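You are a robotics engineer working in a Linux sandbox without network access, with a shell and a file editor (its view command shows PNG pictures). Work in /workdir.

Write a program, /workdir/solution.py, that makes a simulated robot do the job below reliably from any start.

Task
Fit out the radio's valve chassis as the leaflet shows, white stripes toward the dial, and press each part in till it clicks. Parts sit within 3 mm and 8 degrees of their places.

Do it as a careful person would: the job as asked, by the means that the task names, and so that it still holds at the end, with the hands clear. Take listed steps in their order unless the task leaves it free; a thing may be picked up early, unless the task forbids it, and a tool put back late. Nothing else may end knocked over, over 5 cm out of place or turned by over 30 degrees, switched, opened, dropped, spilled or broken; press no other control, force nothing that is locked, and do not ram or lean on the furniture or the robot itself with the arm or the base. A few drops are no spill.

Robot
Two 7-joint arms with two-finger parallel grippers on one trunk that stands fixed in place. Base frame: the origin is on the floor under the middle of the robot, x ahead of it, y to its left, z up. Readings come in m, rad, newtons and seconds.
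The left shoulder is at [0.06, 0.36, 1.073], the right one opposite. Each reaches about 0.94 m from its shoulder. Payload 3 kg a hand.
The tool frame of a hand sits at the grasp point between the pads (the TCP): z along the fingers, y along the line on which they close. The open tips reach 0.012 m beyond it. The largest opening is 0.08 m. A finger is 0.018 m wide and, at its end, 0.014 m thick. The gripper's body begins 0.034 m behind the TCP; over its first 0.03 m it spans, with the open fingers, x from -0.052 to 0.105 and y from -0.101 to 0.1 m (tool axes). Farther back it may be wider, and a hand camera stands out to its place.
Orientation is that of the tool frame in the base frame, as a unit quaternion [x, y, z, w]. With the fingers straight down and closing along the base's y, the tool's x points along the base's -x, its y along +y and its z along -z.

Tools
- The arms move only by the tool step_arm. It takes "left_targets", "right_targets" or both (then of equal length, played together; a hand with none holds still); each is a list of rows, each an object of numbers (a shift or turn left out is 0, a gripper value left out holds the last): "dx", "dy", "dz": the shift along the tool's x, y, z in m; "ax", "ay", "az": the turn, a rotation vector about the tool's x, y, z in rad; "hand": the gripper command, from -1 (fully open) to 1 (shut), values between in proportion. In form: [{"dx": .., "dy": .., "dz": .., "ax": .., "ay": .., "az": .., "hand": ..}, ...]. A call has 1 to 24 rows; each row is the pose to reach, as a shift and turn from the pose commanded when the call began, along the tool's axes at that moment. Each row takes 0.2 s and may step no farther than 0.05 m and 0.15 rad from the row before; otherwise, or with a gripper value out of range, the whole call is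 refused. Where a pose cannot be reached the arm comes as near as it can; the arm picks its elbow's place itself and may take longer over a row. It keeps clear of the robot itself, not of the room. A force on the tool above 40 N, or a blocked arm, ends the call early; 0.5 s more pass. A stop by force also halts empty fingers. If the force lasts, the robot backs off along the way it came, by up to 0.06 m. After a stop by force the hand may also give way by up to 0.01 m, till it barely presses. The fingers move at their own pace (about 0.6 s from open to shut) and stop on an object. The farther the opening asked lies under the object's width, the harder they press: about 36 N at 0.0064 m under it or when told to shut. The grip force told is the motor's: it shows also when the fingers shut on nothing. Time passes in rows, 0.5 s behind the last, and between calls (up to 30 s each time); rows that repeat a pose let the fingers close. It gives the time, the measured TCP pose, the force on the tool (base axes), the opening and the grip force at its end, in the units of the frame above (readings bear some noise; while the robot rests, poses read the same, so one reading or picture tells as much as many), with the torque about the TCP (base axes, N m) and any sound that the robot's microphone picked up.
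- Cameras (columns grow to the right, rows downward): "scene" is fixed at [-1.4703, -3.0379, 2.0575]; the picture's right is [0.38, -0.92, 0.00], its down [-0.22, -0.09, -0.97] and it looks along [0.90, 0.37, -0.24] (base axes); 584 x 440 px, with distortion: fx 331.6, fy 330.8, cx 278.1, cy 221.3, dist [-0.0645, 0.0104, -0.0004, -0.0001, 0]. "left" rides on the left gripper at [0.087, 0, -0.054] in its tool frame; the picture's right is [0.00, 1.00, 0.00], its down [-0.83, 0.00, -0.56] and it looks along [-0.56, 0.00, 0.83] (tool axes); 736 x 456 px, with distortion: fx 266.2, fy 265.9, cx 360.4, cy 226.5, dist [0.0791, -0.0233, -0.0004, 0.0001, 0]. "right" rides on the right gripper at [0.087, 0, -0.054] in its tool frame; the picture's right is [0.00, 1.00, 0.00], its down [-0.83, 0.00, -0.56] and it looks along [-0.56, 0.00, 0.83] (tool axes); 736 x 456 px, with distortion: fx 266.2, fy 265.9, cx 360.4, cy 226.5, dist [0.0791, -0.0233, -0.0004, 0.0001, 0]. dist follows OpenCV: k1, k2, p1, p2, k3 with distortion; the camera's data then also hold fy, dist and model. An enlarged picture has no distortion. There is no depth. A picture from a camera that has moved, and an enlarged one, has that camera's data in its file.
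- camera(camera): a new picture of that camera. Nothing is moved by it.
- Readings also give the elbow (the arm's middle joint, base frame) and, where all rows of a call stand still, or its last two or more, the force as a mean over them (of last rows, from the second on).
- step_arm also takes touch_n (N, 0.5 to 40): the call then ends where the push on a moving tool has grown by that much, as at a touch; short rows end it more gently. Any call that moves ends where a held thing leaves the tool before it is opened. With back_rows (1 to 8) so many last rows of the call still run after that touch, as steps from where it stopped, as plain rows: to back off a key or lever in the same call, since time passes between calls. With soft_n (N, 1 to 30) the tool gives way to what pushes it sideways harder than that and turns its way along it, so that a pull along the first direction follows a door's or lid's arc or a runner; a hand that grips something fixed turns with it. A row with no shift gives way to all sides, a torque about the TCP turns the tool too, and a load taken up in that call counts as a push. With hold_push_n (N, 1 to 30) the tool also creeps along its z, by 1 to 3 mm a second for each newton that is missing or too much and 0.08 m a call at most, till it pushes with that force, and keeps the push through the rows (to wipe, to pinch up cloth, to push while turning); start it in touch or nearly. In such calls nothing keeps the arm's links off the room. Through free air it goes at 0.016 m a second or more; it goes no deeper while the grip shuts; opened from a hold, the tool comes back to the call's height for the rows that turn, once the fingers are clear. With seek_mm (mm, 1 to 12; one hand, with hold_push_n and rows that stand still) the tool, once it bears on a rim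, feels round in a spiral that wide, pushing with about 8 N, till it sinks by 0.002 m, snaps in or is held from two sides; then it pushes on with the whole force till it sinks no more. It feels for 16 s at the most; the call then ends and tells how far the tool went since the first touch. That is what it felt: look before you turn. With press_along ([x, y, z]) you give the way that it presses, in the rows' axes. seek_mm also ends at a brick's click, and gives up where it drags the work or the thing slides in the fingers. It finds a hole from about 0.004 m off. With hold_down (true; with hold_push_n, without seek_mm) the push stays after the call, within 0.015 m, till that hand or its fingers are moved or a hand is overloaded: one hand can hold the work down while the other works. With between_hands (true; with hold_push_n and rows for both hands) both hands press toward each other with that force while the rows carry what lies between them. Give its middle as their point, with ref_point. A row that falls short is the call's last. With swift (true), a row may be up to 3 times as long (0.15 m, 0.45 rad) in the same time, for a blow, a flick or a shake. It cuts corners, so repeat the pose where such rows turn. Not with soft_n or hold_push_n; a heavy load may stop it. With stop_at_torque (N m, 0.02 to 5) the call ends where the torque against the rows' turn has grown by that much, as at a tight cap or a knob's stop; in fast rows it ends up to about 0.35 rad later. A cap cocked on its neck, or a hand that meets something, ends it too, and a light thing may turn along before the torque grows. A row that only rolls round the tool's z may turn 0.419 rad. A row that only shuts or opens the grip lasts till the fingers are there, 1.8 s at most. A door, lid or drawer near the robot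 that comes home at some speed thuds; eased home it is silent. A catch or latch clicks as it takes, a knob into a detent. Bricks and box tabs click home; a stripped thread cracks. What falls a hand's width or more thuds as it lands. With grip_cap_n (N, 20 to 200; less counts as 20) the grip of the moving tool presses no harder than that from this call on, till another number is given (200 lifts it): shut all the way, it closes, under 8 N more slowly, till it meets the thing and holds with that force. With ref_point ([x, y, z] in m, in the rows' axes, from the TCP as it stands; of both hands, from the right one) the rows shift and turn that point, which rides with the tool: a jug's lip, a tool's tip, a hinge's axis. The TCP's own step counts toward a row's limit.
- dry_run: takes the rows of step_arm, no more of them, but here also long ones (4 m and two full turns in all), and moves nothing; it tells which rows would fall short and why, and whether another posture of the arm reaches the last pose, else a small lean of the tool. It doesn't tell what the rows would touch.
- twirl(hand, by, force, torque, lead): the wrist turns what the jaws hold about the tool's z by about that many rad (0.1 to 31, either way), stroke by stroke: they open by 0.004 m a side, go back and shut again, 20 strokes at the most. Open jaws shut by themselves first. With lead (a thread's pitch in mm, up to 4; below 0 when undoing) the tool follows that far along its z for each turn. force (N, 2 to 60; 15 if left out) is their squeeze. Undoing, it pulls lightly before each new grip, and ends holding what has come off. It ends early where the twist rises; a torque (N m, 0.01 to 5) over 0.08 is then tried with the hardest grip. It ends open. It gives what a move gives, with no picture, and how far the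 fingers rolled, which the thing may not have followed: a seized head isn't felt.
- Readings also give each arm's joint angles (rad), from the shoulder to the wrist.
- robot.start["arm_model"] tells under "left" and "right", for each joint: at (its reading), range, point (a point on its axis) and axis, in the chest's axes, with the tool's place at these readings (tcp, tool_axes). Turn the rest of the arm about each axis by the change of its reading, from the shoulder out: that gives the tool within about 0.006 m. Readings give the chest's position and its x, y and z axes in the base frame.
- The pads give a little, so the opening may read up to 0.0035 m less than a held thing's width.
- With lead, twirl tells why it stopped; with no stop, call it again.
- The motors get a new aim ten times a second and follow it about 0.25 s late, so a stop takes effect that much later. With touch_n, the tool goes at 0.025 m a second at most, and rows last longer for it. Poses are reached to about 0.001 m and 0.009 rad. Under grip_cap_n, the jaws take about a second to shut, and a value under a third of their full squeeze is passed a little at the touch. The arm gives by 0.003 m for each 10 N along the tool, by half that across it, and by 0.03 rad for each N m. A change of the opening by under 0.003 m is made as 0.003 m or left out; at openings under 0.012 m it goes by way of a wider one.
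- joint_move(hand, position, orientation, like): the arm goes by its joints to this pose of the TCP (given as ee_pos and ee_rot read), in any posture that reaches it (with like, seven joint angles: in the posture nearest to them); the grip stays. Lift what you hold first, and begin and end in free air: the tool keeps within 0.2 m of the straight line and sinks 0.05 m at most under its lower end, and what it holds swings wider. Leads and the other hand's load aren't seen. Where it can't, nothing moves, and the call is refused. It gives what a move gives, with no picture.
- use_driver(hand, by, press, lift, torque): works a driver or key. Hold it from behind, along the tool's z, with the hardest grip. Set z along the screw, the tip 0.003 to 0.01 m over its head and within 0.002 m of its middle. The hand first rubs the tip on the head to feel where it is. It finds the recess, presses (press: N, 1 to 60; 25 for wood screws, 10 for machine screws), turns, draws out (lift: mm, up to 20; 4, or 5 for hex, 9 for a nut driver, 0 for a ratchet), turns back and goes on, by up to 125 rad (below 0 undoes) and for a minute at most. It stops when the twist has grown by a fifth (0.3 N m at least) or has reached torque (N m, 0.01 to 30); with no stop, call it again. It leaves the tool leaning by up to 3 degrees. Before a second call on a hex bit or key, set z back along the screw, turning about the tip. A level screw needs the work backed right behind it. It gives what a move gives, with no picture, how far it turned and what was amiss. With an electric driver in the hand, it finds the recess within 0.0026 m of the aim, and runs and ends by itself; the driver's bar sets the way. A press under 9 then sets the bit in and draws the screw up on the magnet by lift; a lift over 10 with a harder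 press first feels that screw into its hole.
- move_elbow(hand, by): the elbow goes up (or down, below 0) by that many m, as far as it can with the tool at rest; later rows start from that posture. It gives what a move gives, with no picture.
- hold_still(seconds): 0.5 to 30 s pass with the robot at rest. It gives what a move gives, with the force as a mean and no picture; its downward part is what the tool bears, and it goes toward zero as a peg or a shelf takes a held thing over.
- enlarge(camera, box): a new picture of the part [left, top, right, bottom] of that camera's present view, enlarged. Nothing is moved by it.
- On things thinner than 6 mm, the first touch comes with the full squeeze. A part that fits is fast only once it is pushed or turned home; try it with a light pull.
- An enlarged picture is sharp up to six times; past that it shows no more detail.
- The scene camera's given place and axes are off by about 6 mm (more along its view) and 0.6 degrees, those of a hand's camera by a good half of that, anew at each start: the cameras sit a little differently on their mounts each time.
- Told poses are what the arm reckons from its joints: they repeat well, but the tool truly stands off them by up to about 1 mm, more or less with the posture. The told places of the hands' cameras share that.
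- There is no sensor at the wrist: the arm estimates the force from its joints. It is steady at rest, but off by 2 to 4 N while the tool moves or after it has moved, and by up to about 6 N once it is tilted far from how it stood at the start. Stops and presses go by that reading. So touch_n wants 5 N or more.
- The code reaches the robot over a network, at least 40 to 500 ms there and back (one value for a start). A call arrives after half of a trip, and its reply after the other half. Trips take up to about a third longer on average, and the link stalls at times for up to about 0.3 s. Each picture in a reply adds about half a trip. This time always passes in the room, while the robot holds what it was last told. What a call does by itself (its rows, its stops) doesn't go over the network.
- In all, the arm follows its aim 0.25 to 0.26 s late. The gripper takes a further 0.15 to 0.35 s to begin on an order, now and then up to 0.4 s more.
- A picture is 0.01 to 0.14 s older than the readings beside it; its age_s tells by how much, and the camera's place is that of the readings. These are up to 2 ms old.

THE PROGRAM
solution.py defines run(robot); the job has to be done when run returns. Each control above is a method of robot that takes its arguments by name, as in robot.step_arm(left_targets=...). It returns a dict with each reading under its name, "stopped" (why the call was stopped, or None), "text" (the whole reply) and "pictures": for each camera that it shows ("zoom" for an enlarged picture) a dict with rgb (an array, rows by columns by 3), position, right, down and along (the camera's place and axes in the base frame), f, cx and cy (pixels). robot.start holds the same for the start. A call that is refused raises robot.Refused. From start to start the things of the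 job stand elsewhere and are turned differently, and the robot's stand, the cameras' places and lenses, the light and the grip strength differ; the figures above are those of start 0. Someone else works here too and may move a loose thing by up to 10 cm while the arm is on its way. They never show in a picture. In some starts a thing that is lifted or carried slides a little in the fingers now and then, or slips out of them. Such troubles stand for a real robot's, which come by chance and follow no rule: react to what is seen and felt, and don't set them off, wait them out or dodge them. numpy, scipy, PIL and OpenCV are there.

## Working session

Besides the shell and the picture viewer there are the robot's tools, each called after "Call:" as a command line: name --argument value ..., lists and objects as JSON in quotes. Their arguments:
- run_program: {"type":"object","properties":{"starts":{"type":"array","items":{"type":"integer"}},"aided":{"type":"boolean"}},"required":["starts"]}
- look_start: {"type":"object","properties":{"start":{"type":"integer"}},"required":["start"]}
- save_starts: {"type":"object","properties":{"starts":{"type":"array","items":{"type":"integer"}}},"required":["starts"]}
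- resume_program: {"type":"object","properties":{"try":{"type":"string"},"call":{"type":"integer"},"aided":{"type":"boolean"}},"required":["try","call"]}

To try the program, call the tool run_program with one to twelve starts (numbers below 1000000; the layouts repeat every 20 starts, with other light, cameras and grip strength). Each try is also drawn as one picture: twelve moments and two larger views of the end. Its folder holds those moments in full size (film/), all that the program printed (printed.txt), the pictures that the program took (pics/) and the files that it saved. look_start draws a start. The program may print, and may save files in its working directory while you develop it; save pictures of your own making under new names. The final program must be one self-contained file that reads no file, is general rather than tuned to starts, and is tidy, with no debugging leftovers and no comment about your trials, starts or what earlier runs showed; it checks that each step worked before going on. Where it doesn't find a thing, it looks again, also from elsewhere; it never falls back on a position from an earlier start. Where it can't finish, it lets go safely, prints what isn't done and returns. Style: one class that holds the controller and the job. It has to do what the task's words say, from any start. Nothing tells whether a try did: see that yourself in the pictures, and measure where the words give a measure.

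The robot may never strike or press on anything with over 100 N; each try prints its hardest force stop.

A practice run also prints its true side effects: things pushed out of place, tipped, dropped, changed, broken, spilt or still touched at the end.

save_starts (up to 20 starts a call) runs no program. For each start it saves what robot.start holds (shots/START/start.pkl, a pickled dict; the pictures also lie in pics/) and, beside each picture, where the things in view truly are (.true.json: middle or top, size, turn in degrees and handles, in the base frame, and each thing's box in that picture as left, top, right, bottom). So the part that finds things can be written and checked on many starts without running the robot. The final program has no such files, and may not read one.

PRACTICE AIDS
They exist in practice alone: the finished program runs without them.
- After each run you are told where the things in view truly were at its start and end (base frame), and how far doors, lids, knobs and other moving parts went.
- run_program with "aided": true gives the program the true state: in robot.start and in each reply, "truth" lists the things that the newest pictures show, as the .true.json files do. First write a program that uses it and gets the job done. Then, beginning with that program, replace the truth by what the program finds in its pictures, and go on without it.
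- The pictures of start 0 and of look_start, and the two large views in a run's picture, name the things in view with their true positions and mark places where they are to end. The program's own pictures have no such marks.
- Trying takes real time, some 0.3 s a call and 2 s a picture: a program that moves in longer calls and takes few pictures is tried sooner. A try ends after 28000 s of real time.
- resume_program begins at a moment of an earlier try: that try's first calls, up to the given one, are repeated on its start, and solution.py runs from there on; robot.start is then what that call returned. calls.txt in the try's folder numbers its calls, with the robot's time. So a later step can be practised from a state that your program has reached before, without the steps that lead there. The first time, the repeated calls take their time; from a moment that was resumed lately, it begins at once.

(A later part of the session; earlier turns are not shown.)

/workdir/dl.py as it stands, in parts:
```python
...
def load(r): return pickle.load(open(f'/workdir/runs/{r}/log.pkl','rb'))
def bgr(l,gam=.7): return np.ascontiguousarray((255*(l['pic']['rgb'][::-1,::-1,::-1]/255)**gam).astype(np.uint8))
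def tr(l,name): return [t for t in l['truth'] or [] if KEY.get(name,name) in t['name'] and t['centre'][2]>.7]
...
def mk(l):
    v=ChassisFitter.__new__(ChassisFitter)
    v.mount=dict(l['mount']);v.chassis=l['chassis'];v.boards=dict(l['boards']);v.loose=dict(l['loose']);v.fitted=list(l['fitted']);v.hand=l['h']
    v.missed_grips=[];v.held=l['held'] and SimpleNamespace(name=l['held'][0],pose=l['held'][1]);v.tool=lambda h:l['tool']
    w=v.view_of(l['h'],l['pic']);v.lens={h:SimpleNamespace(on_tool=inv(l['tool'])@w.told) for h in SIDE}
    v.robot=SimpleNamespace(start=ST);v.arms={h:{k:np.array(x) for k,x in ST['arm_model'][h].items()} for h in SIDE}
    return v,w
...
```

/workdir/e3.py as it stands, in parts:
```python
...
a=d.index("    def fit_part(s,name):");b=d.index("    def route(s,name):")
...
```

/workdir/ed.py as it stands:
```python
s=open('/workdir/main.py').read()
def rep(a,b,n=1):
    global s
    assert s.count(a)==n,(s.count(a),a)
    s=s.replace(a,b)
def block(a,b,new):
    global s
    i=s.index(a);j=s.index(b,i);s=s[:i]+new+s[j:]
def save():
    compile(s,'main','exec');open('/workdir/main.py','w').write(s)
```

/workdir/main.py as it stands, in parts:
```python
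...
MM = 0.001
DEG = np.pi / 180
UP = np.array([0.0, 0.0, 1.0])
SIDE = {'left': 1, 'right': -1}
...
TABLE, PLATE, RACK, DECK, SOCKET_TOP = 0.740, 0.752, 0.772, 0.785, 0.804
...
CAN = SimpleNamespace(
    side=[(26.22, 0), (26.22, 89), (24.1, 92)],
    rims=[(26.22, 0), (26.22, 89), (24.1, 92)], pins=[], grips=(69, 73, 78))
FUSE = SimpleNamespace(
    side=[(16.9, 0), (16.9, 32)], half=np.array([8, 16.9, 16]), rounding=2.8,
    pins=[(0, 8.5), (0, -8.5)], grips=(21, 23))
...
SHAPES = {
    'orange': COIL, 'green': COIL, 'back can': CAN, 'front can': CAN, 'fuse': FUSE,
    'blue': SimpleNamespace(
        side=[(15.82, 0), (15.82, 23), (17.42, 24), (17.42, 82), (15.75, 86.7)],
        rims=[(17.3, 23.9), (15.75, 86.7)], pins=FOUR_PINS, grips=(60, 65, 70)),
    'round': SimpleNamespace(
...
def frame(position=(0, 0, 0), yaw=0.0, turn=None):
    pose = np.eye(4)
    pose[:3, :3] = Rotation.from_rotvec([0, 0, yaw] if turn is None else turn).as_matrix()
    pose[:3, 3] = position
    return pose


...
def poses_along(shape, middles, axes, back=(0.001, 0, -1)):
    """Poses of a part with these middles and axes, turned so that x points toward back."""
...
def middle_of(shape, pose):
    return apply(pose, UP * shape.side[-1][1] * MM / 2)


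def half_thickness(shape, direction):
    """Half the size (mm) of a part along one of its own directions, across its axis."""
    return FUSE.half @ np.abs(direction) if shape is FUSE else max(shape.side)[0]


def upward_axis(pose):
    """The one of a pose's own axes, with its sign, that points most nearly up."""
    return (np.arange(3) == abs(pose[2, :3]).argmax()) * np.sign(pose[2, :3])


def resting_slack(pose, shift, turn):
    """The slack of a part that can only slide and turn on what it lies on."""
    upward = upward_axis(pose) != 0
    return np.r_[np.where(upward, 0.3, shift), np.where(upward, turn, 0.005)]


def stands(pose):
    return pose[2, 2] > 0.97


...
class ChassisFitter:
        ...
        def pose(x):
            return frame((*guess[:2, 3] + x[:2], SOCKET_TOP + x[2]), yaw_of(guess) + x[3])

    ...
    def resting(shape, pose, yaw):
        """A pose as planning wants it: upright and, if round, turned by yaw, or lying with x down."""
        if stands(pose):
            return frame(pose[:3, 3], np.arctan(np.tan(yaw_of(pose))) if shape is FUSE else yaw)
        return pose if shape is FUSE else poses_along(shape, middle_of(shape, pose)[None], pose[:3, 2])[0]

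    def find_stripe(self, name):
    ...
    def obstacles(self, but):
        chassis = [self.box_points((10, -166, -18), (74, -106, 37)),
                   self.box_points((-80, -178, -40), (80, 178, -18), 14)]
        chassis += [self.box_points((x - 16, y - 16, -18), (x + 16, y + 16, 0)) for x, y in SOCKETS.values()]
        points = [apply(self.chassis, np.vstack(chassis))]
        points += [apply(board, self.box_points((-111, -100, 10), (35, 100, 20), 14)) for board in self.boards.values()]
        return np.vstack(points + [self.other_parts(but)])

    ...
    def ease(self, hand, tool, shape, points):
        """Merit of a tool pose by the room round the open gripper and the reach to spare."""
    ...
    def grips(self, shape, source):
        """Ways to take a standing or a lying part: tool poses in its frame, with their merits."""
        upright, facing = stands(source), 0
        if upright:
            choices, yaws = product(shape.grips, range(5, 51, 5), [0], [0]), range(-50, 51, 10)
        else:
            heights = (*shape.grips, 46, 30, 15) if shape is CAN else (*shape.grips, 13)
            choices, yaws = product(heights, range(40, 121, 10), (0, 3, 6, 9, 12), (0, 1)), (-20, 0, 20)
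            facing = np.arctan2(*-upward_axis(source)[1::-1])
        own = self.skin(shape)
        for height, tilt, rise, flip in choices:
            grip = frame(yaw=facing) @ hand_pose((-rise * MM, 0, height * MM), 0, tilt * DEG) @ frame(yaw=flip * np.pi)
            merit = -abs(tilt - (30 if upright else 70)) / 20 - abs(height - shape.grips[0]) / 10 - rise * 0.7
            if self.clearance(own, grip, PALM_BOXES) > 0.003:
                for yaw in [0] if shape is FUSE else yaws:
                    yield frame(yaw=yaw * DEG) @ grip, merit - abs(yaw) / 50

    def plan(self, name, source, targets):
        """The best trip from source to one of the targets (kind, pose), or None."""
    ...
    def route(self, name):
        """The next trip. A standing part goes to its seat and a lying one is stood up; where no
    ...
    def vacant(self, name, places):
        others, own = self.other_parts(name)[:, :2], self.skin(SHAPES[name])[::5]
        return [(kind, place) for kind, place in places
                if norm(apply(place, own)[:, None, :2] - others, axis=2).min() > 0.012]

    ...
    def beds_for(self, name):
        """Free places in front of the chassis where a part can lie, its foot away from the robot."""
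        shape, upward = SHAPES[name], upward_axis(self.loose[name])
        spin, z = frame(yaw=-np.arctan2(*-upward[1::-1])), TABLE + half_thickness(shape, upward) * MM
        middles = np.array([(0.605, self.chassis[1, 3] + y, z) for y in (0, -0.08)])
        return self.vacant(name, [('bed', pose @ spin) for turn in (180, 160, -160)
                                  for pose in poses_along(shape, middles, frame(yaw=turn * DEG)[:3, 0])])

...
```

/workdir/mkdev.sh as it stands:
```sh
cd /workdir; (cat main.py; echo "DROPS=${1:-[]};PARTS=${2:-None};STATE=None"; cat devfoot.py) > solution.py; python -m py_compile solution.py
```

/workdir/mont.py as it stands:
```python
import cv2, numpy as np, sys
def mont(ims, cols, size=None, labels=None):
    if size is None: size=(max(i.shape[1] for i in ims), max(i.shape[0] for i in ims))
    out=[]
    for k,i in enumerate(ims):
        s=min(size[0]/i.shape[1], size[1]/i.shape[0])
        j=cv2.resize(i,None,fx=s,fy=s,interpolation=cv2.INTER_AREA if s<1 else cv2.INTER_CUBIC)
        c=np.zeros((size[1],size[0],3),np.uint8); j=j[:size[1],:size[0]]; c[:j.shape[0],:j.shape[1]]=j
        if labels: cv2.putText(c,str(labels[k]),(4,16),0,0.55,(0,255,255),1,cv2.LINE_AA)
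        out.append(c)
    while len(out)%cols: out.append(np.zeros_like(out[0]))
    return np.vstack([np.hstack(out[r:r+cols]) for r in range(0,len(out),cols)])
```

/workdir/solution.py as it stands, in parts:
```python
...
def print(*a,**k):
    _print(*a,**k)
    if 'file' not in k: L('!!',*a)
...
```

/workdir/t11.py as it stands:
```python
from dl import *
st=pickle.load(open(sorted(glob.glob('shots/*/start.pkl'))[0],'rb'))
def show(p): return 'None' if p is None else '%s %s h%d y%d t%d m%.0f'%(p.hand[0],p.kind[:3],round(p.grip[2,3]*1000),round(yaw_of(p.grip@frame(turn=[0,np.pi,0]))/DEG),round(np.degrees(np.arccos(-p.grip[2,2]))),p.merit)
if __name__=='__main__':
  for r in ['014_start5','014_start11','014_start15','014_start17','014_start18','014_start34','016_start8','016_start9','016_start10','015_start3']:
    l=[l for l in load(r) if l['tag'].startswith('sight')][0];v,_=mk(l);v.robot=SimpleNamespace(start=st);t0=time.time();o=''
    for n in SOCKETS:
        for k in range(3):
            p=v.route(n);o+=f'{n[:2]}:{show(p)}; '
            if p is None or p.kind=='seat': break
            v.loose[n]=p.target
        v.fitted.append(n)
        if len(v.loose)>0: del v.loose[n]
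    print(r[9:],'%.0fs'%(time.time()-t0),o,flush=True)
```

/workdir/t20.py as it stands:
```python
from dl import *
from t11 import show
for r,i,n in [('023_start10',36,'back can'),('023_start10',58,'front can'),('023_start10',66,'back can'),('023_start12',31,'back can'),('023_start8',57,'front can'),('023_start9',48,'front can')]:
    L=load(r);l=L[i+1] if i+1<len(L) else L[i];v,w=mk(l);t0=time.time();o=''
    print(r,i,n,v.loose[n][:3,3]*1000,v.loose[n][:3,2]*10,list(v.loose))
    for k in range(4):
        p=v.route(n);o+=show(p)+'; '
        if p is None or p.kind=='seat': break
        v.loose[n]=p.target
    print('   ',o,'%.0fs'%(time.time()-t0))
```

Call:
run_program --starts '[30,31,32,33,35,36,37,38,39,49]' --aided true

```text
start 30: the program ran to its end; ended at 651 s after 348 calls; force stops 0; side effects: none; picture: runs/026_start30/film.png
truly, at the start (base frame, m): valve chassis middle [0.791, 0.121, 0.79], turned -92.0 degrees; gold radio valve middle [0.631, 0.372, 0.805], turned -110.0 degrees; red radio valve middle [0.619, 0.503, 0.8], turned -65.0 degrees; grey radio valve middle [0.625, 0.438, 0.808], turned -75.0 degrees; tall clear radio valve middle [0.692, 0.51, 0.818], turned -55.0 degrees; round clear radio valve middle [0.698, 0.444, 0.806], turned -100.0 degrees; green coil middle [0.668, -0.273, 0.797], turned -67.0 degrees; orange coil middle [0.673, -0.141, 0.797], turned -112.0 degrees; blue capacitor middle [0.746, -0.144, 0.806], turned -77.0 degrees; white fuse plug middle [0.67, -0.207, 0.78], turned -92.0 degrees; screening can middle [0.819, -0.173, 0.798], turned -92.0 degrees; screening can middle [0.816, -0.253, 0.798], turned -92.0 degrees; coil board middle [0.743, -0.21, 0.756], turned -92.0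 degrees
truly, at the end (base frame, m): valve chassis middle [0.791, 0.121, 0.79], turned -92.0 degrees; gold radio valve middle [0.757, 0.19, 0.837], turned -92.0 degrees; red radio valve middle [0.755, 0.122, 0.832], turned -92.0 degrees; grey radio valve middle [0.753, 0.054, 0.84], turned -91.0 degrees; tall clear radio valve middle [0.841, 0.188, 0.85], turned -93.0 degrees; round clear radio valve middle [0.839, 0.12, 0.838], turned -91.0 degrees; green coil middle [0.759, 0.258, 0.829], turned -92.0 degrees; orange coil middle [0.843, 0.256, 0.829], turned -91.0 degrees; blue capacitor middle [0.837, 0.052, 0.838], turned -92.0 degrees; white fuse plug middle [0.751, -0.013, 0.812], turned -92.0 degrees; screening can middle [0.843, 0.256, 0.831], turned -92.0 degrees; screening can middle [0.759, 0.258, 0.831], turned -92.0 degrees; valve board middle [0.698, 0.444, 0.756], turned -85.0 degrees
All parts are fitted.

start 31: the program ran to its end; ended at 752 s after 372 calls; force stops 0; side effects: none; picture: runs/026_start31/film.png
truly, at the start (base frame, m): valve chassis middle [0.782, 0.129, 0.79], turned -86.0 degrees; gold radio valve middle [0.72, 0.38, 0.805], turned -103.0 degrees; red radio valve middle [0.693, 0.509, 0.8], turned -58.0 degrees; grey radio valve middle [0.706, 0.444, 0.808], turned -68.0 degrees; tall clear radio valve middle [0.765, 0.524, 0.818], turned -48.0 degrees; round clear radio valve middle [0.778, 0.459, 0.806], turned -93.0 degrees; green coil middle [0.687, -0.285, 0.797], turned -61.0 degrees; orange coil middle [0.678, -0.153, 0.797], turned -106.0 degrees; blue capacitor middle [0.751, -0.148, 0.806], turned -71.0 degrees; white fuse plug middle [0.683, -0.219, 0.78], turned -86.0 degrees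; screening can middle [0.826, -0.168, 0.798], turned -86.0 degrees; screening can middle [0.832, -0.248, 0.798], turned -86.0 degrees; coil board middle [0.755, -0.214, 0.756], turned -86.0 degrees
truly, at the end (base frame, m): valve chassis middle [0.782, 0.129, 0.79], turned -86.0 degrees; gold radio valve middle [0.741, 0.194, 0.837], turned -86.0 degrees; red radio valve middle [0.746, 0.126, 0.832], turned -86.0 degrees; grey radio valve middle [0.751, 0.058, 0.84], turned -85.0 degrees; tall clear radio valve middle [0.825, 0.2, 0.85], turned -86.0 degrees; round clear radio valve middle [0.83, 0.132, 0.838], turned -86.0 degrees; green coil middle [0.736, 0.262, 0.829], turned -86.0 degrees; orange coil middle [0.82, 0.268, 0.829], turned -86.0 degrees; blue capacitor middle [0.835, 0.064, 0.838], turned -87.0 degrees; white fuse plug middle [0.756, -0.009, 0.812], turned -86.0 degrees; screening can middle [0.82, 0.268, 0.831], turned -85.0 degrees; screening can middle [0.736, 0.262, 0.831], turned -85.0 degrees
All parts are fitted.

start 32: the program ran to its end; ended at 696 s after 364 calls; force stops 0; side effects: none; picture: runs/026_start32/film.png
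truly, at the start (base frame, m): valve chassis middle [0.788, 0.129, 0.79], turned -84.0 degrees; gold radio valve middle [0.714, 0.373, 0.805], turned -115.0 degrees; red radio valve middle [0.714, 0.505, 0.8], turned -70.0 degrees; grey radio valve middle [0.714, 0.439, 0.808], turned -80.0 degrees; tall clear radio valve middle [0.787, 0.506, 0.818], turned -60.0 degrees; round clear radio valve middle [0.787, 0.44, 0.806], turned -105.0 degrees; green coil middle [0.689, -0.283, 0.797], turned -64.0 degrees; orange coil middle [0.686, -0.151, 0.797], turned -109.0 degrees; blue capacitor middle [0.759, -0.15, 0.806], turned -74.0 degrees; white fuse plug middle [0.687, -0.217, 0.78], turned -89.0 degrees; screening can middle [0.834, -0.174, 0.798], turned -89.0 degrees; screening can middle [0.835, -0.254, 0.798], turned -89.0 degrees; coil board middle [0.76, -0.216, 0.756], turned -89.0 degrees; valve board middle [0.787, 0.44, 0.756], turned -90.0 degrees
truly, at the end (base frame, m): valve chassis middle [0.788, 0.129, 0.79], turned -84.0 degrees; gold radio valve middle [0.746, 0.193, 0.837], turned -85.0 degrees; red radio valve middle [0.752, 0.125, 0.832], turned -84.0 degrees; grey radio valve middle [0.759, 0.057, 0.84], turned -84.0 degrees; tall clear radio valve middle [0.829, 0.201, 0.85], turned -86.0 degrees; round clear radio valve middle [0.836, 0.133, 0.838], turned -84.0 degrees; orange coil middle [0.822, 0.269, 0.829], turned -84.0 degrees; blue capacitor middle [0.843, 0.066, 0.838], turned -85.0 degrees; white fuse plug middle [0.766, -0.01, 0.812], turned -84.0 degrees; screening can middle [0.822, 0.269, 0.831], turned -85.0 degrees; screening can middle [0.739, 0.26, 0.831], turned -85.0 degrees
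All parts are fitted.

start 33: the program ran to its end; ended at 654 s after 338 calls; force stops 0; side effects: none; picture: runs/026_start33/film.png
truly, at the start (base frame, m): valve chassis middle [0.78, 0.132, 0.79], turned -88.0 degrees; gold radio valve middle [0.666, 0.38, 0.805], turned -115.0 degrees; red radio valve middle [0.665, 0.512, 0.8], turned -70.0 degrees; grey radio valve middle [0.665, 0.446, 0.808], turned -80.0 degrees; tall clear radio valve middle [0.738, 0.513, 0.818], turned -60.0 degrees; round clear radio valve middle [0.738, 0.447, 0.806], turned -105.0 degrees; green coil middle [0.675, -0.266, 0.797], turned -65.0 degrees; orange coil middle [0.675, -0.134, 0.797], turned -110.0 degrees; blue capacitor middle [0.748, -0.134, 0.806], turned -75.0 degrees; white fuse plug middle [0.675, -0.2, 0.78], turned -90.0 degrees; screening can middle [0.822, -0.16, 0.798], turned -90.0 degrees; screening can middle [0.822, -0.24, 0.798], turned -90.0 degrees; coil board middle [0.748, -0.2, 0.756], turned -90.0 degrees; valve board middle [0.738, 0.447, 0.756], turned -90.0 degrees
truly, at the end (base frame, m): valve chassis middle [0.78, 0.132, 0.79], turned -88.0 degrees; gold radio valve middle [0.742, 0.199, 0.837], turned -88.0 degrees; red radio valve middle [0.744, 0.131, 0.832], turned -88.0 degrees; grey radio valve middle [0.746, 0.063, 0.84], turned -88.0 degrees; tall clear radio valve middle [0.826, 0.202, 0.85], turned -88.0 degrees; round clear radio valve middle [0.828, 0.134, 0.838], turned -88.0 degrees; orange coil middle [0.824, 0.269, 0.829], turned -88.0 degrees; blue capacitor middle [0.83, 0.065, 0.838], turned -88.0 degrees; white fuse plug middle [0.749, -0.005, 0.812], turned -88.0 degrees; screening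 can middle [0.824, 0.269, 0.831], turned -88.0 degrees; screening can middle [0.74, 0.267, 0.831], turned -89.0 degrees; valve board middle [0.738, 0.447, 0.756], turned -90.0 degrees
All parts are fitted.

start 35: the program ran to its end; ended at 699 s after 367 calls; force stops 0; side effects: none; picture: runs/026_start35/film.png
truly, at the start (base frame, m): valve chassis middle [0.761, 0.131, 0.79], turned -87.0 degrees; gold radio valve middle [0.7, 0.385, 0.805], turned -102.0 degrees; red radio valve middle [0.671, 0.514, 0.8], turned -57.0 degrees; grey radio valve middle [0.686, 0.45, 0.808], turned -67.0 degrees; tall clear radio valve middle [0.742, 0.53, 0.818], turned -47.0 degrees; round clear radio valve middle [0.757, 0.466, 0.806], turned -92.0 degrees; green coil middle [0.687, -0.283, 0.797], turned -66.0 degrees; orange coil middle [0.69, -0.151, 0.797], turned -111.0 degrees; blue capacitor middle [0.763, -0.152, 0.806], turned -76.0 degrees; white fuse plug middle [0.689, -0.217, 0.78], turned -91.0 degrees; screening can middle [0.837, -0.18, 0.798], turned -91.0 degrees; screening can middle [0.835, -0.26, 0.798], turned -91.0 degrees; coil board middle [0.762, -0.218, 0.756], turned -91.0 degrees; valve board middle [0.757, 0.466, 0.756], turned -77.0 degrees
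truly, at the end (base frame, m): valve chassis middle [0.761, 0.131, 0.79], turned -87.0 degrees; gold radio valve middle [0.721, 0.197, 0.837], turned -87.0 degrees; red radio valve middle [0.725, 0.129, 0.832], turned -86.0 degrees; grey radio valve middle [0.729, 0.061, 0.84], turned -86.0 degrees; tall clear radio valve middle [0.805, 0.202, 0.85], turned -87.0 degrees; round clear radio valve middle [0.809, 0.134, 0.838], turned -87.0 degrees; green coil middle [0.717, 0.265, 0.829], turned -87.0 degrees; orange coil middle [0.801, 0.27, 0.829], turned -87.0 degrees; blue capacitor middle [0.813, 0.066, 0.838], turned -86.0 degrees; white fuse plug middle [0.733, -0.006, 0.812], turned -87.0 degrees; screening can middle [0.801, 0.27, 0.831], turned -88.0 degrees; screening can middle [0.717, 0.265, 0.831], turned -88.0 degrees; valve board middle [0.757, 0.466, 0.756], turned -77.0 degrees
All parts are fitted.

start 36: the program ran to its end; ended at 696 s after 355 calls; force stops 0; side effects: none; picture: runs/026_start36/film.png
truly, at the start (base frame, m): valve chassis middle [0.778, 0.104, 0.79], turned -93.0 degrees; gold radio valve middle [0.65, 0.379, 0.805], turned -101.0 degrees; red radio valve middle [0.619, 0.507, 0.8], turned -56.0 degrees; grey radio valve middle [0.635, 0.443, 0.808], turned -66.0 degrees; tall clear radio valve middle [0.69, 0.524, 0.818], turned -46.0 degrees; round clear radio valve middle [0.706, 0.46, 0.806], turned -91.0 degrees; green coil middle [0.685, -0.271, 0.797], turned -70.0 degrees; orange coil middle [0.696, -0.139, 0.797], turned -115.0 degrees; blue capacitor middle [0.769, -0.145, 0.806], turned -80.0 degrees; white fuse plug middle [0.691, -0.205, 0.78], turned -95.0 degrees; screening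 can middle [0.841, -0.177, 0.798], turned -95.0 degrees; screening can middle [0.834, -0.257, 0.798], turned -95.0 degrees; coil board middle [0.764, -0.211, 0.756], turned -95.0 degrees; valve board middle [0.706, 0.46, 0.756], turned -76.0 degrees
truly, at the end (base frame, m): valve chassis middle [0.778, 0.104, 0.79], turned -93.0 degrees; gold radio valve middle [0.746, 0.174, 0.837], turned -94.0 degrees; red radio valve middle [0.742, 0.106, 0.832], turned -93.0 degrees; grey radio valve middle [0.738, 0.039, 0.84], turned -94.0 degrees; tall clear radio valve middle [0.83, 0.169, 0.85], turned -94.0 degrees; round clear radio valve middle [0.826, 0.101, 0.838], turned -93.0 degrees; green coil middle [0.75, 0.242, 0.829], turned -92.0 degrees; orange coil middle [0.834, 0.237, 0.829], turned -93.0 degrees; blue capacitor middle [0.822, 0.034, 0.838], turned -93.0 degrees; white fuse plug middle [0.734, -0.029, 0.813], turned -93.0 degrees; screening can middle [0.834, 0.237, 0.831], turned -95.0 degrees; screening can middle [0.75, 0.242, 0.831], turned -94.0 degrees; valve board middle [0.706, 0.46, 0.756], turned -76.0 degrees
All parts are fitted.

start 37: the program ran to its end; ended at 667 s after 363 calls; force stops 0; side effects: none; picture: runs/026_start37/film.png
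truly, at the start (base frame, m): valve chassis middle [0.765, 0.115, 0.79], turned -100.0 degrees; gold radio valve middle [0.68, 0.38, 0.805], turned -100.0 degrees; red radio valve middle [0.645, 0.507, 0.8], turned -55.0 degrees; grey radio valve middle [0.663, 0.444, 0.808], turned -65.0 degrees; tall clear radio valve middle [0.715, 0.527, 0.818], turned -45.0 degrees; round clear radio valve middle [0.733, 0.463, 0.806], turned -90.0 degrees; green coil middle [0.683, -0.27, 0.797], turned -67.0 degrees; orange coil middle [0.689, -0.138, 0.797], turned -112.0 degrees; blue capacitor middle [0.762, -0.141, 0.806], turned -77.0 degrees; white fuse plug middle [0.686, -0.204, 0.78], turned -92.0 degrees; screening can middle [0.834, -0.17, 0.798], turned -92.0 degrees; screening can middle [0.831, -0.25, 0.798], turned -92.0 degrees; coil board middle [0.759, -0.207, 0.756], turned -92.0 degrees; valve board middle [0.733, 0.463, 0.756], turned -75.0 degrees
truly, at the end (base frame, m): valve chassis middle [0.765, 0.115, 0.79], turned -100.0 degrees; gold radio valve middle [0.741, 0.188, 0.837], turned -100.0 degrees; red radio valve middle [0.729, 0.121, 0.832], turned -100.0 degrees; grey radio valve middle [0.718, 0.054, 0.84], turned -100.0 degrees; tall clear radio valve middle [0.824, 0.173, 0.85], turned -100.0 degrees; round clear radio valve middle [0.812, 0.106, 0.838], turned -100.0 degrees; orange coil middle [0.835, 0.24, 0.829], turned -100.0 degrees; blue capacitor middle [0.801, 0.04, 0.838], turned -100.0 degrees; white fuse plug middle [0.706, -0.013, 0.812], turned -100.0 degrees; screening can middle [0.915, -0.049, 0.786], turned 26.0 degrees; screening can middle [0.753, 0.255, 0.831], turned -100.0 degrees; valve board middle [0.733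, 0.463, 0.756], turned -75.0 degrees
back can: it slipped out of the fingers
Not fitted: back can

start 38: the program ran to its end; ended at 585 s after 339 calls; force stops 0; side effects: none; picture: runs/026_start38/film.png
truly, at the start (base frame, m): valve chassis middle [0.8, 0.113, 0.79], turned -97.0 degrees; gold radio valve middle [0.718, 0.378, 0.805], turned -113.0 degrees; red radio valve middle [0.713, 0.51, 0.8], turned -68.0 degrees; grey radio valve middle [0.716, 0.444, 0.808], turned -78.0 degrees; tall clear radio valve middle [0.786, 0.513, 0.818], turned -58.0 degrees; round clear radio valve middle [0.789, 0.447, 0.806], turned -103.0 degrees; green coil middle [0.661, -0.263, 0.797], turned -67.0 degrees; orange coil middle [0.666, -0.131, 0.797], turned -112.0 degrees; blue capacitor middle [0.739, -0.134, 0.806], turned -77.0 degrees; white fuse plug middle [0.663, -0.197, 0.78], turned -92.0 degrees; screening can middle [0.812, -0.163, 0.798], turned -92.0 degrees; screening can middle [0.809, -0.243, 0.798], turned -92.0 degrees; coil board middle [0.736, -0.2, 0.756], turned -92.0 degrees
truly, at the end (base frame, m): valve chassis middle [0.8, 0.113, 0.79], turned -97.0 degrees; gold radio valve middle [0.773, 0.185, 0.837], turned -97.0 degrees; red radio valve middle [0.764, 0.117, 0.832], turned -97.0 degrees; grey radio valve middle [0.755, 0.05, 0.84], turned -97.0 degrees; tall clear radio valve middle [0.856, 0.174, 0.85], turned -98.0 degrees; round clear radio valve middle [0.848, 0.106, 0.838], turned -97.0 degrees; green coil middle [0.782, 0.252, 0.829], turned -97.0 degrees; orange coil middle [0.865, 0.241, 0.829], turned -97.0 degrees; blue capacitor middle [0.839, 0.039, 0.838], turned -97.0 degrees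; white fuse plug middle [0.747, -0.018, 0.812], turned -97.0 degrees; screening can middle [0.865, 0.241, 0.831], turned -98.0 degrees; screening can middle [0.782, 0.252, 0.831], turned -98.0 degrees
All parts are fitted.

start 39: the program ran to its end; ended at 685 s after 348 calls; force stops 0; side effects: none; picture: runs/026_start39/film.png
truly, at the start (base frame, m): valve chassis middle [0.769, 0.121, 0.79], turned -89.0 degrees; gold radio valve middle [0.697, 0.373, 0.805], turned -105.0 degrees; red radio valve middle [0.673, 0.503, 0.8], turned -60.0 degrees; grey radio valve middle [0.685, 0.438, 0.808], turned -70.0 degrees; tall clear radio valve middle [0.745, 0.516, 0.818], turned -50.0 degrees; round clear radio valve middle [0.756, 0.451, 0.806], turned -95.0 degrees; green coil middle [0.68, -0.27, 0.797], turned -62.0 degrees; orange coil middle [0.674, -0.138, 0.797], turned -107.0 degrees; blue capacitor middle [0.747, -0.135, 0.806], turned -72.0 degrees; white fuse plug middle [0.677, -0.204, 0.78], turned -87.0 degrees; screening can middle [0.822, -0.158, 0.798], turned -87.0 degrees; screening can middle [0.826, -0.238, 0.798], turned -87.0 degrees; coil board middle [0.75, -0.201, 0.756], turned -87.0 degrees; valve board middle [0.756, 0.451, 0.756], turned -80.0 degrees
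truly, at the end (base frame, m): valve chassis middle [0.769, 0.121, 0.79], turned -89.0 degrees; gold radio valve middle [0.732, 0.189, 0.837], turned -90.0 degrees; red radio valve middle [0.733, 0.121, 0.832], turned -89.0 degrees; grey radio valve middle [0.733, 0.053, 0.84], turned -89.0 degrees; tall clear radio valve middle [0.816, 0.19, 0.85], turned -90.0 degrees; round clear radio valve middle [0.817, 0.122, 0.838], turned -89.0 degrees; green coil middle [0.731, 0.257, 0.829], turned -91.0 degrees; orange coil middle [0.815, 0.258, 0.829], turned -90.0 degrees; blue capacitor middle [0.817, 0.054, 0.838], turned -88.0 degrees; white fuse plug middle [0.734, -0.015, 0.813], turned -89.0 degrees; screening can middle [0.815, 0.258, 0.831], turned -88.0 degrees; screening can middle [0.731, 0.257, 0.831], turned -89.0 degrees; valve board middle [0.756, 0.451, 0.756], turned -80.0 degrees
All parts are fitted.

start 49: the program ran to its end; ended at 699 s after 348 calls; force stops 0; side effects: none; picture: runs/026_start49/film.png
truly, at the start (base frame, m): valve chassis middle [0.79, 0.11, 0.79], turned -94.0 degrees; gold radio valve middle [0.635, 0.384, 0.805], turned -114.0 degrees; red radio valve middle [0.633, 0.516, 0.8], turned -69.0 degrees; grey radio valve middle [0.634, 0.45, 0.808], turned -79.0 degrees; tall clear radio valve middle [0.706, 0.517, 0.818], turned -59.0 degrees; round clear radio valve middle [0.707, 0.451, 0.806], turned -104.0 degrees; green coil middle [0.675, -0.266, 0.797], turned -65.0 degrees; orange coil middle [0.675, -0.134, 0.797], turned -110.0 degrees; blue capacitor middle [0.748, -0.134, 0.806], turned -75.0 degrees; white fuse plug middle [0.675, -0.2, 0.78], turned -90.0 degrees; screening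 can middle [0.822, -0.16, 0.798], turned -90.0 degrees; screening can middle [0.822, -0.24, 0.798], turned -90.0 degrees; valve board middle [0.707, 0.451, 0.756], turned -89.0 degrees; coil board middle [0.748, -0.2, 0.756], turned -90.0 degrees
truly, at the end (base frame, m): valve chassis middle [0.79, 0.11, 0.79], turned -94.0 degrees; gold radio valve middle [0.759, 0.181, 0.837], turned -94.0 degrees; red radio valve middle [0.754, 0.113, 0.832], turned -94.0 degrees; grey radio valve middle [0.749, 0.045, 0.84], turned -94.0 degrees; tall clear radio valve middle [0.842, 0.175, 0.85], turned -94.0 degrees; round clear radio valve middle [0.838, 0.107, 0.838], turned -94.0 degrees; orange coil middle [0.847, 0.243, 0.829], turned -94.0 degrees; blue capacitor middle [0.833, 0.039, 0.838], turned -93.0 degrees; white fuse plug middle [0.744, -0.022, 0.812], turned -94.0 degrees; screening can middle [0.847, 0.243, 0.831], turned -95.0 degrees; screening can middle [0.763, 0.249, 0.831], turned -95.0 degrees; valve board middle [0.707, 0.451, 0.756], turned -89.0 degrees
All parts are fitted.
```

```bash
cd /workdir && cp main.py solution.py; grep -B5 -A6 "slipped" runs/026_start37/dev.txt | cut -c1-170; grep -c "back can None" runs/026_start37/dev.txt; grep -n "stopped\|leant\|REFUSED" runs/026_start*/dev.txt | cut -c1-160 | head; python - <<'E'
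from dl import *
L=load('026_start37')
for i,l in enumerate(L):
    if 'back can' in l['tag']: print(i,l['tag'],l['h'],[(t['centre'],t['tilt']) for t in tr(l,'back can')])
k=[i for i,l in enumerate(L) if l['tag']=='overview back can']
cv2.imwrite('v/a.png',np.hstack([bgr(L[i]) for i in (k[2],k[-3])]))
E
```

```text
  spot#22  [0.2 0.1 0. ] q0.95 err[-0.1 -0.6 -0.1] yaw0 tilt0
back can right pocket h78 y-50 t15 m11 cpu 1 t 170.4
  spot#23  [-0.5 -1.2 -0. ] q0.78 err[ 1.6 -0.5 -0. ] yaw0 tilt0
  spot#24  [-0.4  0.2 -0. ] q0.79 err[ 1.2 -0.3  0. ] yaw0 tilt0
   > stopped in row 7 (right hand): the held thing left the tool; the commanded pose is now the measured one t 194.1
!! back can: it slipped out of the fingers
  chassis [ 0.1 -0.3 -0.1  0. ]
board coils [760.8 -206.7 752.0 y-2.0] # 26
  SEARCH back can True [916.0 -48.9 832.2 y-53.5] axis [  0.  -0. -10.] err[1.  0.  0.2] yaw-170 tilt180 # 32 cpu 67
back can None cpu 1 t 255.9
front can right pocket h69 y0 t20 m16 cpu 1 t 255.9
  spot#33  [-1.7 -1.2 -0. ] q0.71 err[ 0.6 -0.4 -0. ] yaw0 tilt0
10
runs/026_start36/dev.txt:78:   REFUSED joint_move it found no way there; nothing moved [0.6893046539172246, 0.483438283612669, 1.02] [ 0.8  0.5 -1.   1.9 -0.1  
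runs/026_start37/dev.txt:35:   > stopped in row 7 (right hand): the held thing left the tool; the commanded pose is now the measured one t 194.1
23 sight back can right [([0.834, -0.17, 0.798], 0), ([0.831, -0.25, 0.798], 0)]
24 sight back can right [([0.834, -0.17, 0.798], 0), ([0.831, -0.25, 0.798], 0)]
25 overview back can left [([0.915, -0.049, 0.786], 180), ([0.831, -0.25, 0.798], 0)]
26 overview back can right [([0.915, -0.049, 0.786], 180), ([0.831, -0.25, 0.798], 0)]
27 overview back can right [([0.915, -0.049, 0.786], 180), ([0.831, -0.25, 0.798], 0)]
28 overview back can right [([0.915, -0.049, 0.786], 180), ([0.831, -0.25, 0.798], 0)]
29 overview back can right [([0.915, -0.049, 0.786], 180), ([0.831, -0.25, 0.798], 0)]
30 overview back can right [([0.915, -0.049, 0.786], 180), ([0.831, -0.25, 0.798], 0)]
31 overview back can right [([0.915, -0.049, 0.786], 180), ([0.831, -0.25, 0.798], 0)]
32 overview back can right [([0.915, -0.049, 0.786], 180), ([0.831, -0.25, 0.798], 0)]
```

View /workdir/v/a.png

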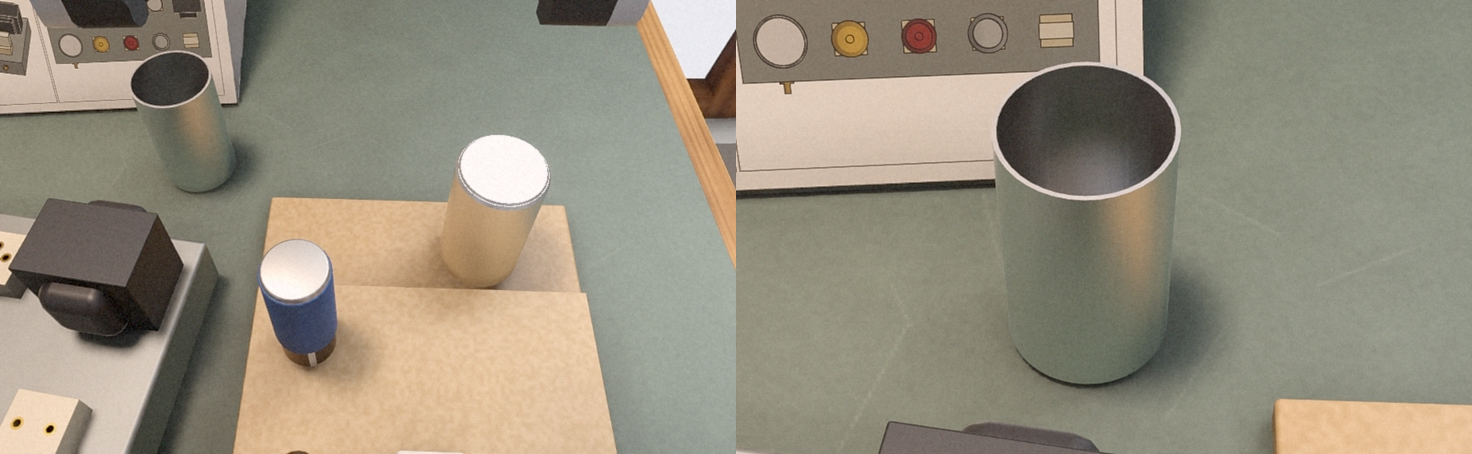

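```bash
cd /workdir && cat > e8.py <<'E'
from ed import *
rep('''def resting_slack(pose, shift, turn):''','''def underside(pose):
    """The turn about a lying part's axis from its x to the side that it lies on."""
    x, y, _ = upward_axis(pose)
    return np.arctan2(-y, -x) if x or y else 0.0


def resting_slack(pose, shift, turn):''')
rep('''        upright, facing = stands(source), 0
''','''        upright, facing = stands(source), frame(yaw=underside(source))
''')
rep('''            choices, yaws = product(heights, range(40, 121, 10), (0, 3, 6, 9, 12), (0, 1)), (-20, 0, 20)
            facing = np.arctan2(*-upward_axis(source)[1::-1])
''','''            choices, yaws = product(heights, range(40, 151, 10), (0, 3, 6, 9, 12), (0, 1)), (-20, 0, 20)
''')
rep("grip = frame(yaw=facing) @ hand_pose","grip = facing @ hand_pose")
rep('''        shape, upward = SHAPES[name], upward_axis(self.loose[name])
        spin, z = frame(yaw=-np.arctan2(*-upward[1::-1])), TABLE + half_thickness(shape, upward) * MM
''','''        shape, spin = SHAPES[name], frame(yaw=-underside(self.loose[name]))
        z = TABLE + half_thickness(shape, spin[0, :3]) * MM
''')
rep('''        """A pose as planning wants it: upright and, if round, turned by yaw, or lying with x down."""
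''','''        """A pose as planning wants it: upright and, if round, turned by yaw; lying with x down;
        or upside down with x away from the robot."""
''')
rep('''        return pose if shape is FUSE else poses_along(shape, middle_of(shape, pose)[None], pose[:3, 2])[0]
''','''        axis = pose[:3, 2] if pose[2, 2] > -0.97 else -UP
        return pose if shape is FUSE else poses_along(shape, middle_of(shape, pose)[None], axis)[0]
''')
save()
E
python e8.py && cat > t24.py <<'E'
from dl import *
from t11 import show
l=load('026_start37')[33]
for xy in [(.916,-.049),(.89,-.10),(.88,-.2),(.9,-.3),(.85,-.36),(.62,-.02)]:
    v,w=mk(l);n='back can';v.loose[n]=v.resting(CAN,frame((*xy,.832),turn=[0,np.pi,0]),0);t0=time.time();o=''
    for k in range(4):
        p=v.route(n);o+=show(p)+'; '
        if p is None or p.kind=='seat': break
        v.loose[n]=p.target
    print(xy,o,'%.0fs'%(time.time()-t0),flush=True)
E
python t24.py; python t20.py | grep -v "^023"
```

```text
(0.916, -0.049) None;  2s
(0.89, -0.1) None;  5s
(0.88, -0.2) None;  6s
(0.9, -0.3) None;  5s
(0.85, -0.36) r bed h15 y-20 t90 m2; l poc h73 y0 t40 m16; l sea h73 y30 t30 m17;  5s
(0.62, -0.02) l bed h30 y0 t90 m13; l poc h73 y0 t40 m16; l sea h73 y30 t30 m17;  7s
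    None;  3s
    None;  1s
    r bed h46 y-160 t90 m1; l poc h73 y0 t40 m16; l sea h69 y0 t10 m17;  5s
    None;  2s
    r poc h78 y-20 t40 m-2; l sea h73 y0 t30 m18;  1s
    r bed h46 y160 t120 m-3; l poc h73 y0 t40 m16; l sea h73 y0 t30 m18;  5s
```

```bash
cd /workdir && cat > t25.py <<'E'
from dl import *
from t11 import show
l=load('026_start37')[33];n='back can'
for xy in [(.89,-.10),(.88,-.2),(.9,-.3)]:
    v,w=mk(l);S=v.loose[n]=v.resting(CAN,frame((*xy,.832),turn=[0,np.pi,0]),0);pts=v.obstacles(n)
    ok=[(h,g) for h in SIDE for g,m in v.grips(CAN,S) if v.ease(h,S@g,CAN,pts) is not None]
    print(xy,len(ok),collections.Counter((h[0],round(np.degrees(np.arccos(-g[2,2])))) for h,g in ok))
    for turn in (180,140,-140,110,-110):
      for y in (0,-.08,-.16):
        B=poses_along(CAN,np.array([(.605,v.chassis[1,3]+y,TABLE+.0262)]),frame(yaw=turn*DEG)[:3,0])[0]
        print('  ',turn,y,len(v.vacant(n,[('bed',B)])),show(v.plan(n,S,[('bed',B)])),end=';')
      print()
E
python t25.py
```

```text
(0.89, -0.1) 20 Counter({('r', 140): 10, ('r', 150): 10})
   180 0 1 None;   180 -0.08 1 None;   180 -0.16 1 None;
   140 0 1 None;   140 -0.08 1 None;   140 -0.16 1 None;
   -140 0 1 None;   -140 -0.08 1 None;   -140 -0.16 1 None;
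   110 0 1 None;   110 -0.08 1 None;   110 -0.16 1 None;
   -110 0 1 None;   -110 -0.08 1 None;   -110 -0.16 1 None;
(0.88, -0.2) 0 Counter()
   180 0 1 None;   180 -0.08 1 None;   180 -0.16 1 None;
   140 0 1 None;   140 -0.08 1 None;   140 -0.16 1 None;
   -140 0 1 None;   -140 -0.08 1 None;   -140 -0.16 1 None;
   110 0 1 None;   110 -0.08 1 None;   110 -0.16 1 None;
   -110 0 1 None;   -110 -0.08 1 None;   -110 -0.16 1 None;
(0.9, -0.3) 2 Counter({('r', 150): 2})
   180 0 1 None;   180 -0.08 1 None;   180 -0.16 1 None;
   140 0 1 None;   140 -0.08 1 None;   140 -0.16 1 None;
   -140 0 1 None;   -140 -0.08 1 None;   -140 -0.16 1 None;
   110 0 1 None;   110 -0.08 1 None;   110 -0.16 1 None;
   -110 0 1 None;   -110 -0.08 1 None;   -110 -0.16 1 None;
```

```bash
cd /workdir && sed -i 's/range(40, 151, 10)/range(40, 121, 10)/' main.py && cp main.py main_v3.py && sh mkdev.sh "[['back can','front can']]" "['orange','green','back can','front can','blue','round']"
```

```text
(no output)
```

Call:
run_program --starts '[50,51,52,53,54]' --aided true

```text
start 50: the program ran to its end; ended at 542 s after 287 calls; force stops 0; side effects: none; picture: runs/027_start50/film.png
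truly, at the start (base frame, m): valve chassis middle [0.791, 0.121, 0.79], turned -92.0 degrees; gold radio valve middle [0.631, 0.372, 0.805], turned -110.0 degrees; red radio valve middle [0.619, 0.503, 0.8], turned -65.0 degrees; grey radio valve middle [0.625, 0.437, 0.808], turned -75.0 degrees; tall clear radio valve middle [0.692, 0.51, 0.818], turned -55.0 degrees; round clear radio valve middle [0.698, 0.444, 0.806], turned -100.0 degrees; green coil middle [0.667, -0.273, 0.797], turned -67.0 degrees; orange coil middle [0.673, -0.141, 0.797], turned -112.0 degrees; blue capacitor middle [0.746, -0.144, 0.806], turned -77.0 degrees; white fuse plug middle [0.67, -0.207, 0.78], turned -92.0 degrees; screening can middle [0.819, -0.173, 0.798], turned -92.0 degrees; screening can middle [0.815, -0.253, 0.798], turned -92.0 degrees; coil board middle [0.743, -0.21, 0.756], turned -92.0 degrees; valve board middle [0.698, 0.444, 0.756], turned -85.0 degrees
truly, at the end (base frame, m): valve chassis middle [0.791, 0.121, 0.79], turned -92.0 degrees; gold radio valve middle [0.631, 0.372, 0.805], turned -110.0 degrees; red radio valve middle [0.619, 0.503, 0.8], turned -65.0 degrees; grey radio valve middle [0.625, 0.437, 0.808], turned -75.0 degrees; tall clear radio valve middle [0.692, 0.51, 0.818], turned -55.0 degrees; round clear radio valve middle [0.839, 0.119, 0.838], turned -92.0 degrees; green coil middle [0.759, 0.258, 0.829], turned -92.0 degrees; orange coil middle [0.843, 0.255, 0.829], turned -92.0 degrees; blue capacitor middle [0.837, 0.051, 0.838], turned -92.0 degrees; white fuse plug middle [0.67, -0.207, 0.78], turned -92.0 degrees; screening can middle [0.843, 0.255, 0.831], turned -92.0 degrees; screening can middle [0.759, 0.258,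 0.831], turned -92.0 degrees; valve board middle [0.698, 0.444, 0.756], turned -85.0 degrees
back can: it slipped out of the fingers
front can: the hand did not get there (stopped in row 2 (right hand): the force on the tool changed by as much as was asked; the commanded pose now lies on the row's line, as far along as the tool got)
Not fitted: tall, fuse, grey, red, gold

start 51: the program ran to its end; ended at 530 s after 289 calls; force stops 0; side effects: none; picture: runs/027_start51/film.png
truly, at the start (base frame, m): valve chassis middle [0.782, 0.129, 0.79], turned -86.0 degrees; gold radio valve middle [0.72, 0.38, 0.805], turned -103.0 degrees; red radio valve middle [0.693, 0.509, 0.8], turned -58.0 degrees; grey radio valve middle [0.706, 0.444, 0.808], turned -68.0 degrees; tall clear radio valve middle [0.765, 0.524, 0.818], turned -48.0 degrees; round clear radio valve middle [0.778, 0.459, 0.806], turned -93.0 degrees; green coil middle [0.687, -0.285, 0.797], turned -61.0 degrees; orange coil middle [0.678, -0.153, 0.797], turned -106.0 degrees; blue capacitor middle [0.751, -0.148, 0.806], turned -71.0 degrees; white fuse plug middle [0.683, -0.219, 0.78], turned -86.0 degrees; screening can middle [0.826, -0.168, 0.798], turned -86.0 degrees; screening can middle [0.832, -0.248, 0.798], turned -86.0 degrees; coil board middle [0.755, -0.214, 0.756], turned -86.0 degrees
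truly, at the end (base frame, m): valve chassis middle [0.782, 0.129, 0.79], turned -86.0 degrees; gold radio valve middle [0.72, 0.38, 0.805], turned -103.0 degrees; red radio valve middle [0.693, 0.509, 0.8], turned -58.0 degrees; grey radio valve middle [0.706, 0.444, 0.808], turned -68.0 degrees; tall clear radio valve middle [0.765, 0.524, 0.818], turned -48.0 degrees; round clear radio valve middle [0.83, 0.132, 0.838], turned -85.0 degrees; green coil middle [0.736, 0.262, 0.829], turned -86.0 degrees; orange coil middle [0.82, 0.268, 0.829], turned -86.0 degrees; blue capacitor middle [0.835, 0.064, 0.838], turned -86.0 degrees; white fuse plug middle [0.683, -0.219, 0.78], turned -86.0 degrees; screening can middle [0.82, 0.268, 0.831], turned -85.0 degrees; screening can middle [0.736, 0.262, 0.831], turned -71.0 degrees
front can: it slipped out of the fingers
Not fitted: tall, fuse, grey, red, gold

start 52: the program ran to its end; ended at 1689 s after 487 calls; force stops 0; side effects: radio orange on the floor; picture: runs/027_start52/film.png
truly, at the start (base frame, m): valve chassis middle [0.788, 0.129, 0.79], turned -84.0 degrees; gold radio valve middle [0.714, 0.373, 0.805], turned -115.0 degrees; red radio valve middle [0.714, 0.505, 0.8], turned -70.0 degrees; grey radio valve middle [0.714, 0.439, 0.808], turned -80.0 degrees; tall clear radio valve middle [0.787, 0.506, 0.818], turned -60.0 degrees; round clear radio valve middle [0.787, 0.44, 0.806], turned -105.0 degrees; green coil middle [0.689, -0.283, 0.797], turned -64.0 degrees; orange coil middle [0.686, -0.151, 0.797], turned -109.0 degrees; blue capacitor middle [0.759, -0.15, 0.806], turned -74.0 degrees; white fuse plug middle [0.687, -0.217, 0.78], turned -89.0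 degrees; screening can middle [0.834, -0.174, 0.798], turned -89.0 degrees; screening can middle [0.835, -0.254, 0.798], turned -89.0 degrees; coil board middle [0.76, -0.216, 0.756], turned -89.0 degrees; valve board middle [0.787, 0.44, 0.756], turned -90.0 degrees
truly, at the end (base frame, m): valve chassis middle [0.788, 0.129, 0.79], turned -84.0 degrees; gold radio valve middle [0.714, 0.373, 0.805], turned -115.0 degrees; red radio valve middle [0.714, 0.505, 0.8], turned -70.0 degrees; grey radio valve middle [0.714, 0.439, 0.808], turned -80.0 degrees; tall clear radio valve middle [0.787, 0.506, 0.818], turned -60.0 degrees; round clear radio valve middle [0.836, 0.133, 0.838], turned -84.0 degrees; green coil middle [0.739, 0.26, 0.829], turned -84.0 degrees; orange coil middle [0.127, 0.359, 0.016], turned -149.0 degrees; blue capacitor middle [0.843, 0.065, 0.838], turned -85.0 degrees; white fuse plug middle [0.687, -0.217, 0.78], turned -89.0 degrees; screening can middle [0.834, -0.174, 0.798], turned -88.0 degrees; screening can middle [0.944, -0.252, 0.786], turned -108.0 degrees
orange: it slipped out of the fingers
orange: it slipped out of the fingers
orange: it is not found
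orange: it is not found
front can: it slipped out of the fingers
Not fitted: orange, back can, front can, tall, fuse, grey, red, gold

start 53: the program ran to its end; ended at 450 s after 260 calls; force stops 0; side effects: none; picture: runs/027_start53/film.png
truly, at the start (base frame, m): valve chassis middle [0.78, 0.132, 0.79], turned -88.0 degrees; gold radio valve middle [0.666, 0.38, 0.805], turned -115.0 degrees; red radio valve middle [0.665, 0.512, 0.8], turned -70.0 degrees; grey radio valve middle [0.665, 0.446, 0.808], turned -80.0 degrees; tall clear radio valve middle [0.738, 0.513, 0.818], turned -60.0 degrees; round clear radio valve middle [0.738, 0.447, 0.806], turned -105.0 degrees; green coil middle [0.675, -0.266, 0.797], turned -65.0 degrees; orange coil middle [0.675, -0.134, 0.797], turned -110.0 degrees; blue capacitor middle [0.748, -0.134, 0.806], turned -75.0 degrees; white fuse plug middle [0.675, -0.2, 0.78], turned -90.0 degrees; screening can middle [0.822, -0.16, 0.798], turned -90.0 degrees; screening can middle [0.822, -0.24, 0.798], turned -90.0 degrees; coil board middle [0.748, -0.2, 0.756], turned -90.0 degrees; valve board middle [0.738, 0.447, 0.756], turned -90.0 degrees
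truly, at the end (base frame, m): valve chassis middle [0.78, 0.132, 0.79], turned -88.0 degrees; gold radio valve middle [0.666, 0.38, 0.805], turned -115.0 degrees; red radio valve middle [0.665, 0.512, 0.8], turned -70.0 degrees; grey radio valve middle [0.665, 0.446, 0.808], turned -80.0 degrees; tall clear radio valve middle [0.738, 0.513, 0.818], turned -60.0 degrees; round clear radio valve middle [0.828, 0.134, 0.838], turned -88.0 degrees; green coil middle [0.74, 0.267, 0.829], turned -88.0 degrees; orange coil middle [0.824, 0.27, 0.829], turned -88.0 degrees; blue capacitor middle [0.831, 0.065, 0.838], turned -88.0 degrees; white fuse plug middle [0.675, -0.2, 0.78], turned -90.0 degrees; screening can middle [0.824, 0.27, 0.831], turned -81.0 degrees; screening can middle [0.74, 0.267, 0.831], turned -88.0 degrees; valve board middle [0.738, 0.447, 0.756], turned -90.0 degrees
back can: it slipped out of the fingers
Not fitted: tall, fuse, grey, red, gold

start 54: the program ran to its end; ended at 455 s after 234 calls; force stops 0; side effects: none; picture: runs/027_start54/film.png
truly, at the start (base frame, m): valve chassis middle [0.793, 0.116, 0.79], turned -88.0 degrees; gold radio valve middle [0.714, 0.383, 0.805], turned -105.0 degrees; red radio valve middle [0.692, 0.513, 0.8], turned -60.0 degrees; grey radio valve middle [0.703, 0.448, 0.808], turned -70.0 degrees; tall clear radio valve middle [0.764, 0.525, 0.818], turned -50.0 degrees; round clear radio valve middle [0.775, 0.46, 0.806], turned -95.0 degrees; green coil middle [0.696, -0.287, 0.797], turned -56.0 degrees; orange coil middle [0.676, -0.156, 0.797], turned -101.0 degrees; blue capacitor middle [0.748, -0.145, 0.806], turned -66.0 degrees; white fuse plug middle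 [0.686, -0.221, 0.78], turned -81.0 degrees; screening can middle [0.825, -0.159, 0.798], turned -81.0 degrees; screening can middle [0.837, -0.238, 0.798], turned -81.0 degrees; coil board middle [0.758, -0.21, 0.756], turned -81.0 degrees; valve board middle [0.775, 0.46, 0.756], turned -80.0 degrees
truly, at the end (base frame, m): valve chassis middle [0.793, 0.116, 0.79], turned -88.0 degrees; gold radio valve middle [0.714, 0.383, 0.805], turned -105.0 degrees; red radio valve middle [0.692, 0.513, 0.8], turned -60.0 degrees; grey radio valve middle [0.703, 0.448, 0.808], turned -70.0 degrees; tall clear radio valve middle [0.764, 0.525, 0.818], turned -50.0 degrees; round clear radio valve middle [0.841, 0.118, 0.838], turned -88.0 degrees; orange coil middle [0.836, 0.254, 0.829], turned -88.0 degrees; blue capacitor middle [0.844, 0.05, 0.838], turned -88.0 degrees; white fuse plug middle [0.686, -0.221, 0.78], turned -81.0 degrees; screening can middle [0.887, -0.133, 0.774], turned -88.0 degrees; screening can middle [0.752, 0.251, 0.831], turned -89.0 degrees
back can: it slipped out of the fingers
Not fitted: back can, tall, fuse, grey, red, gold
```

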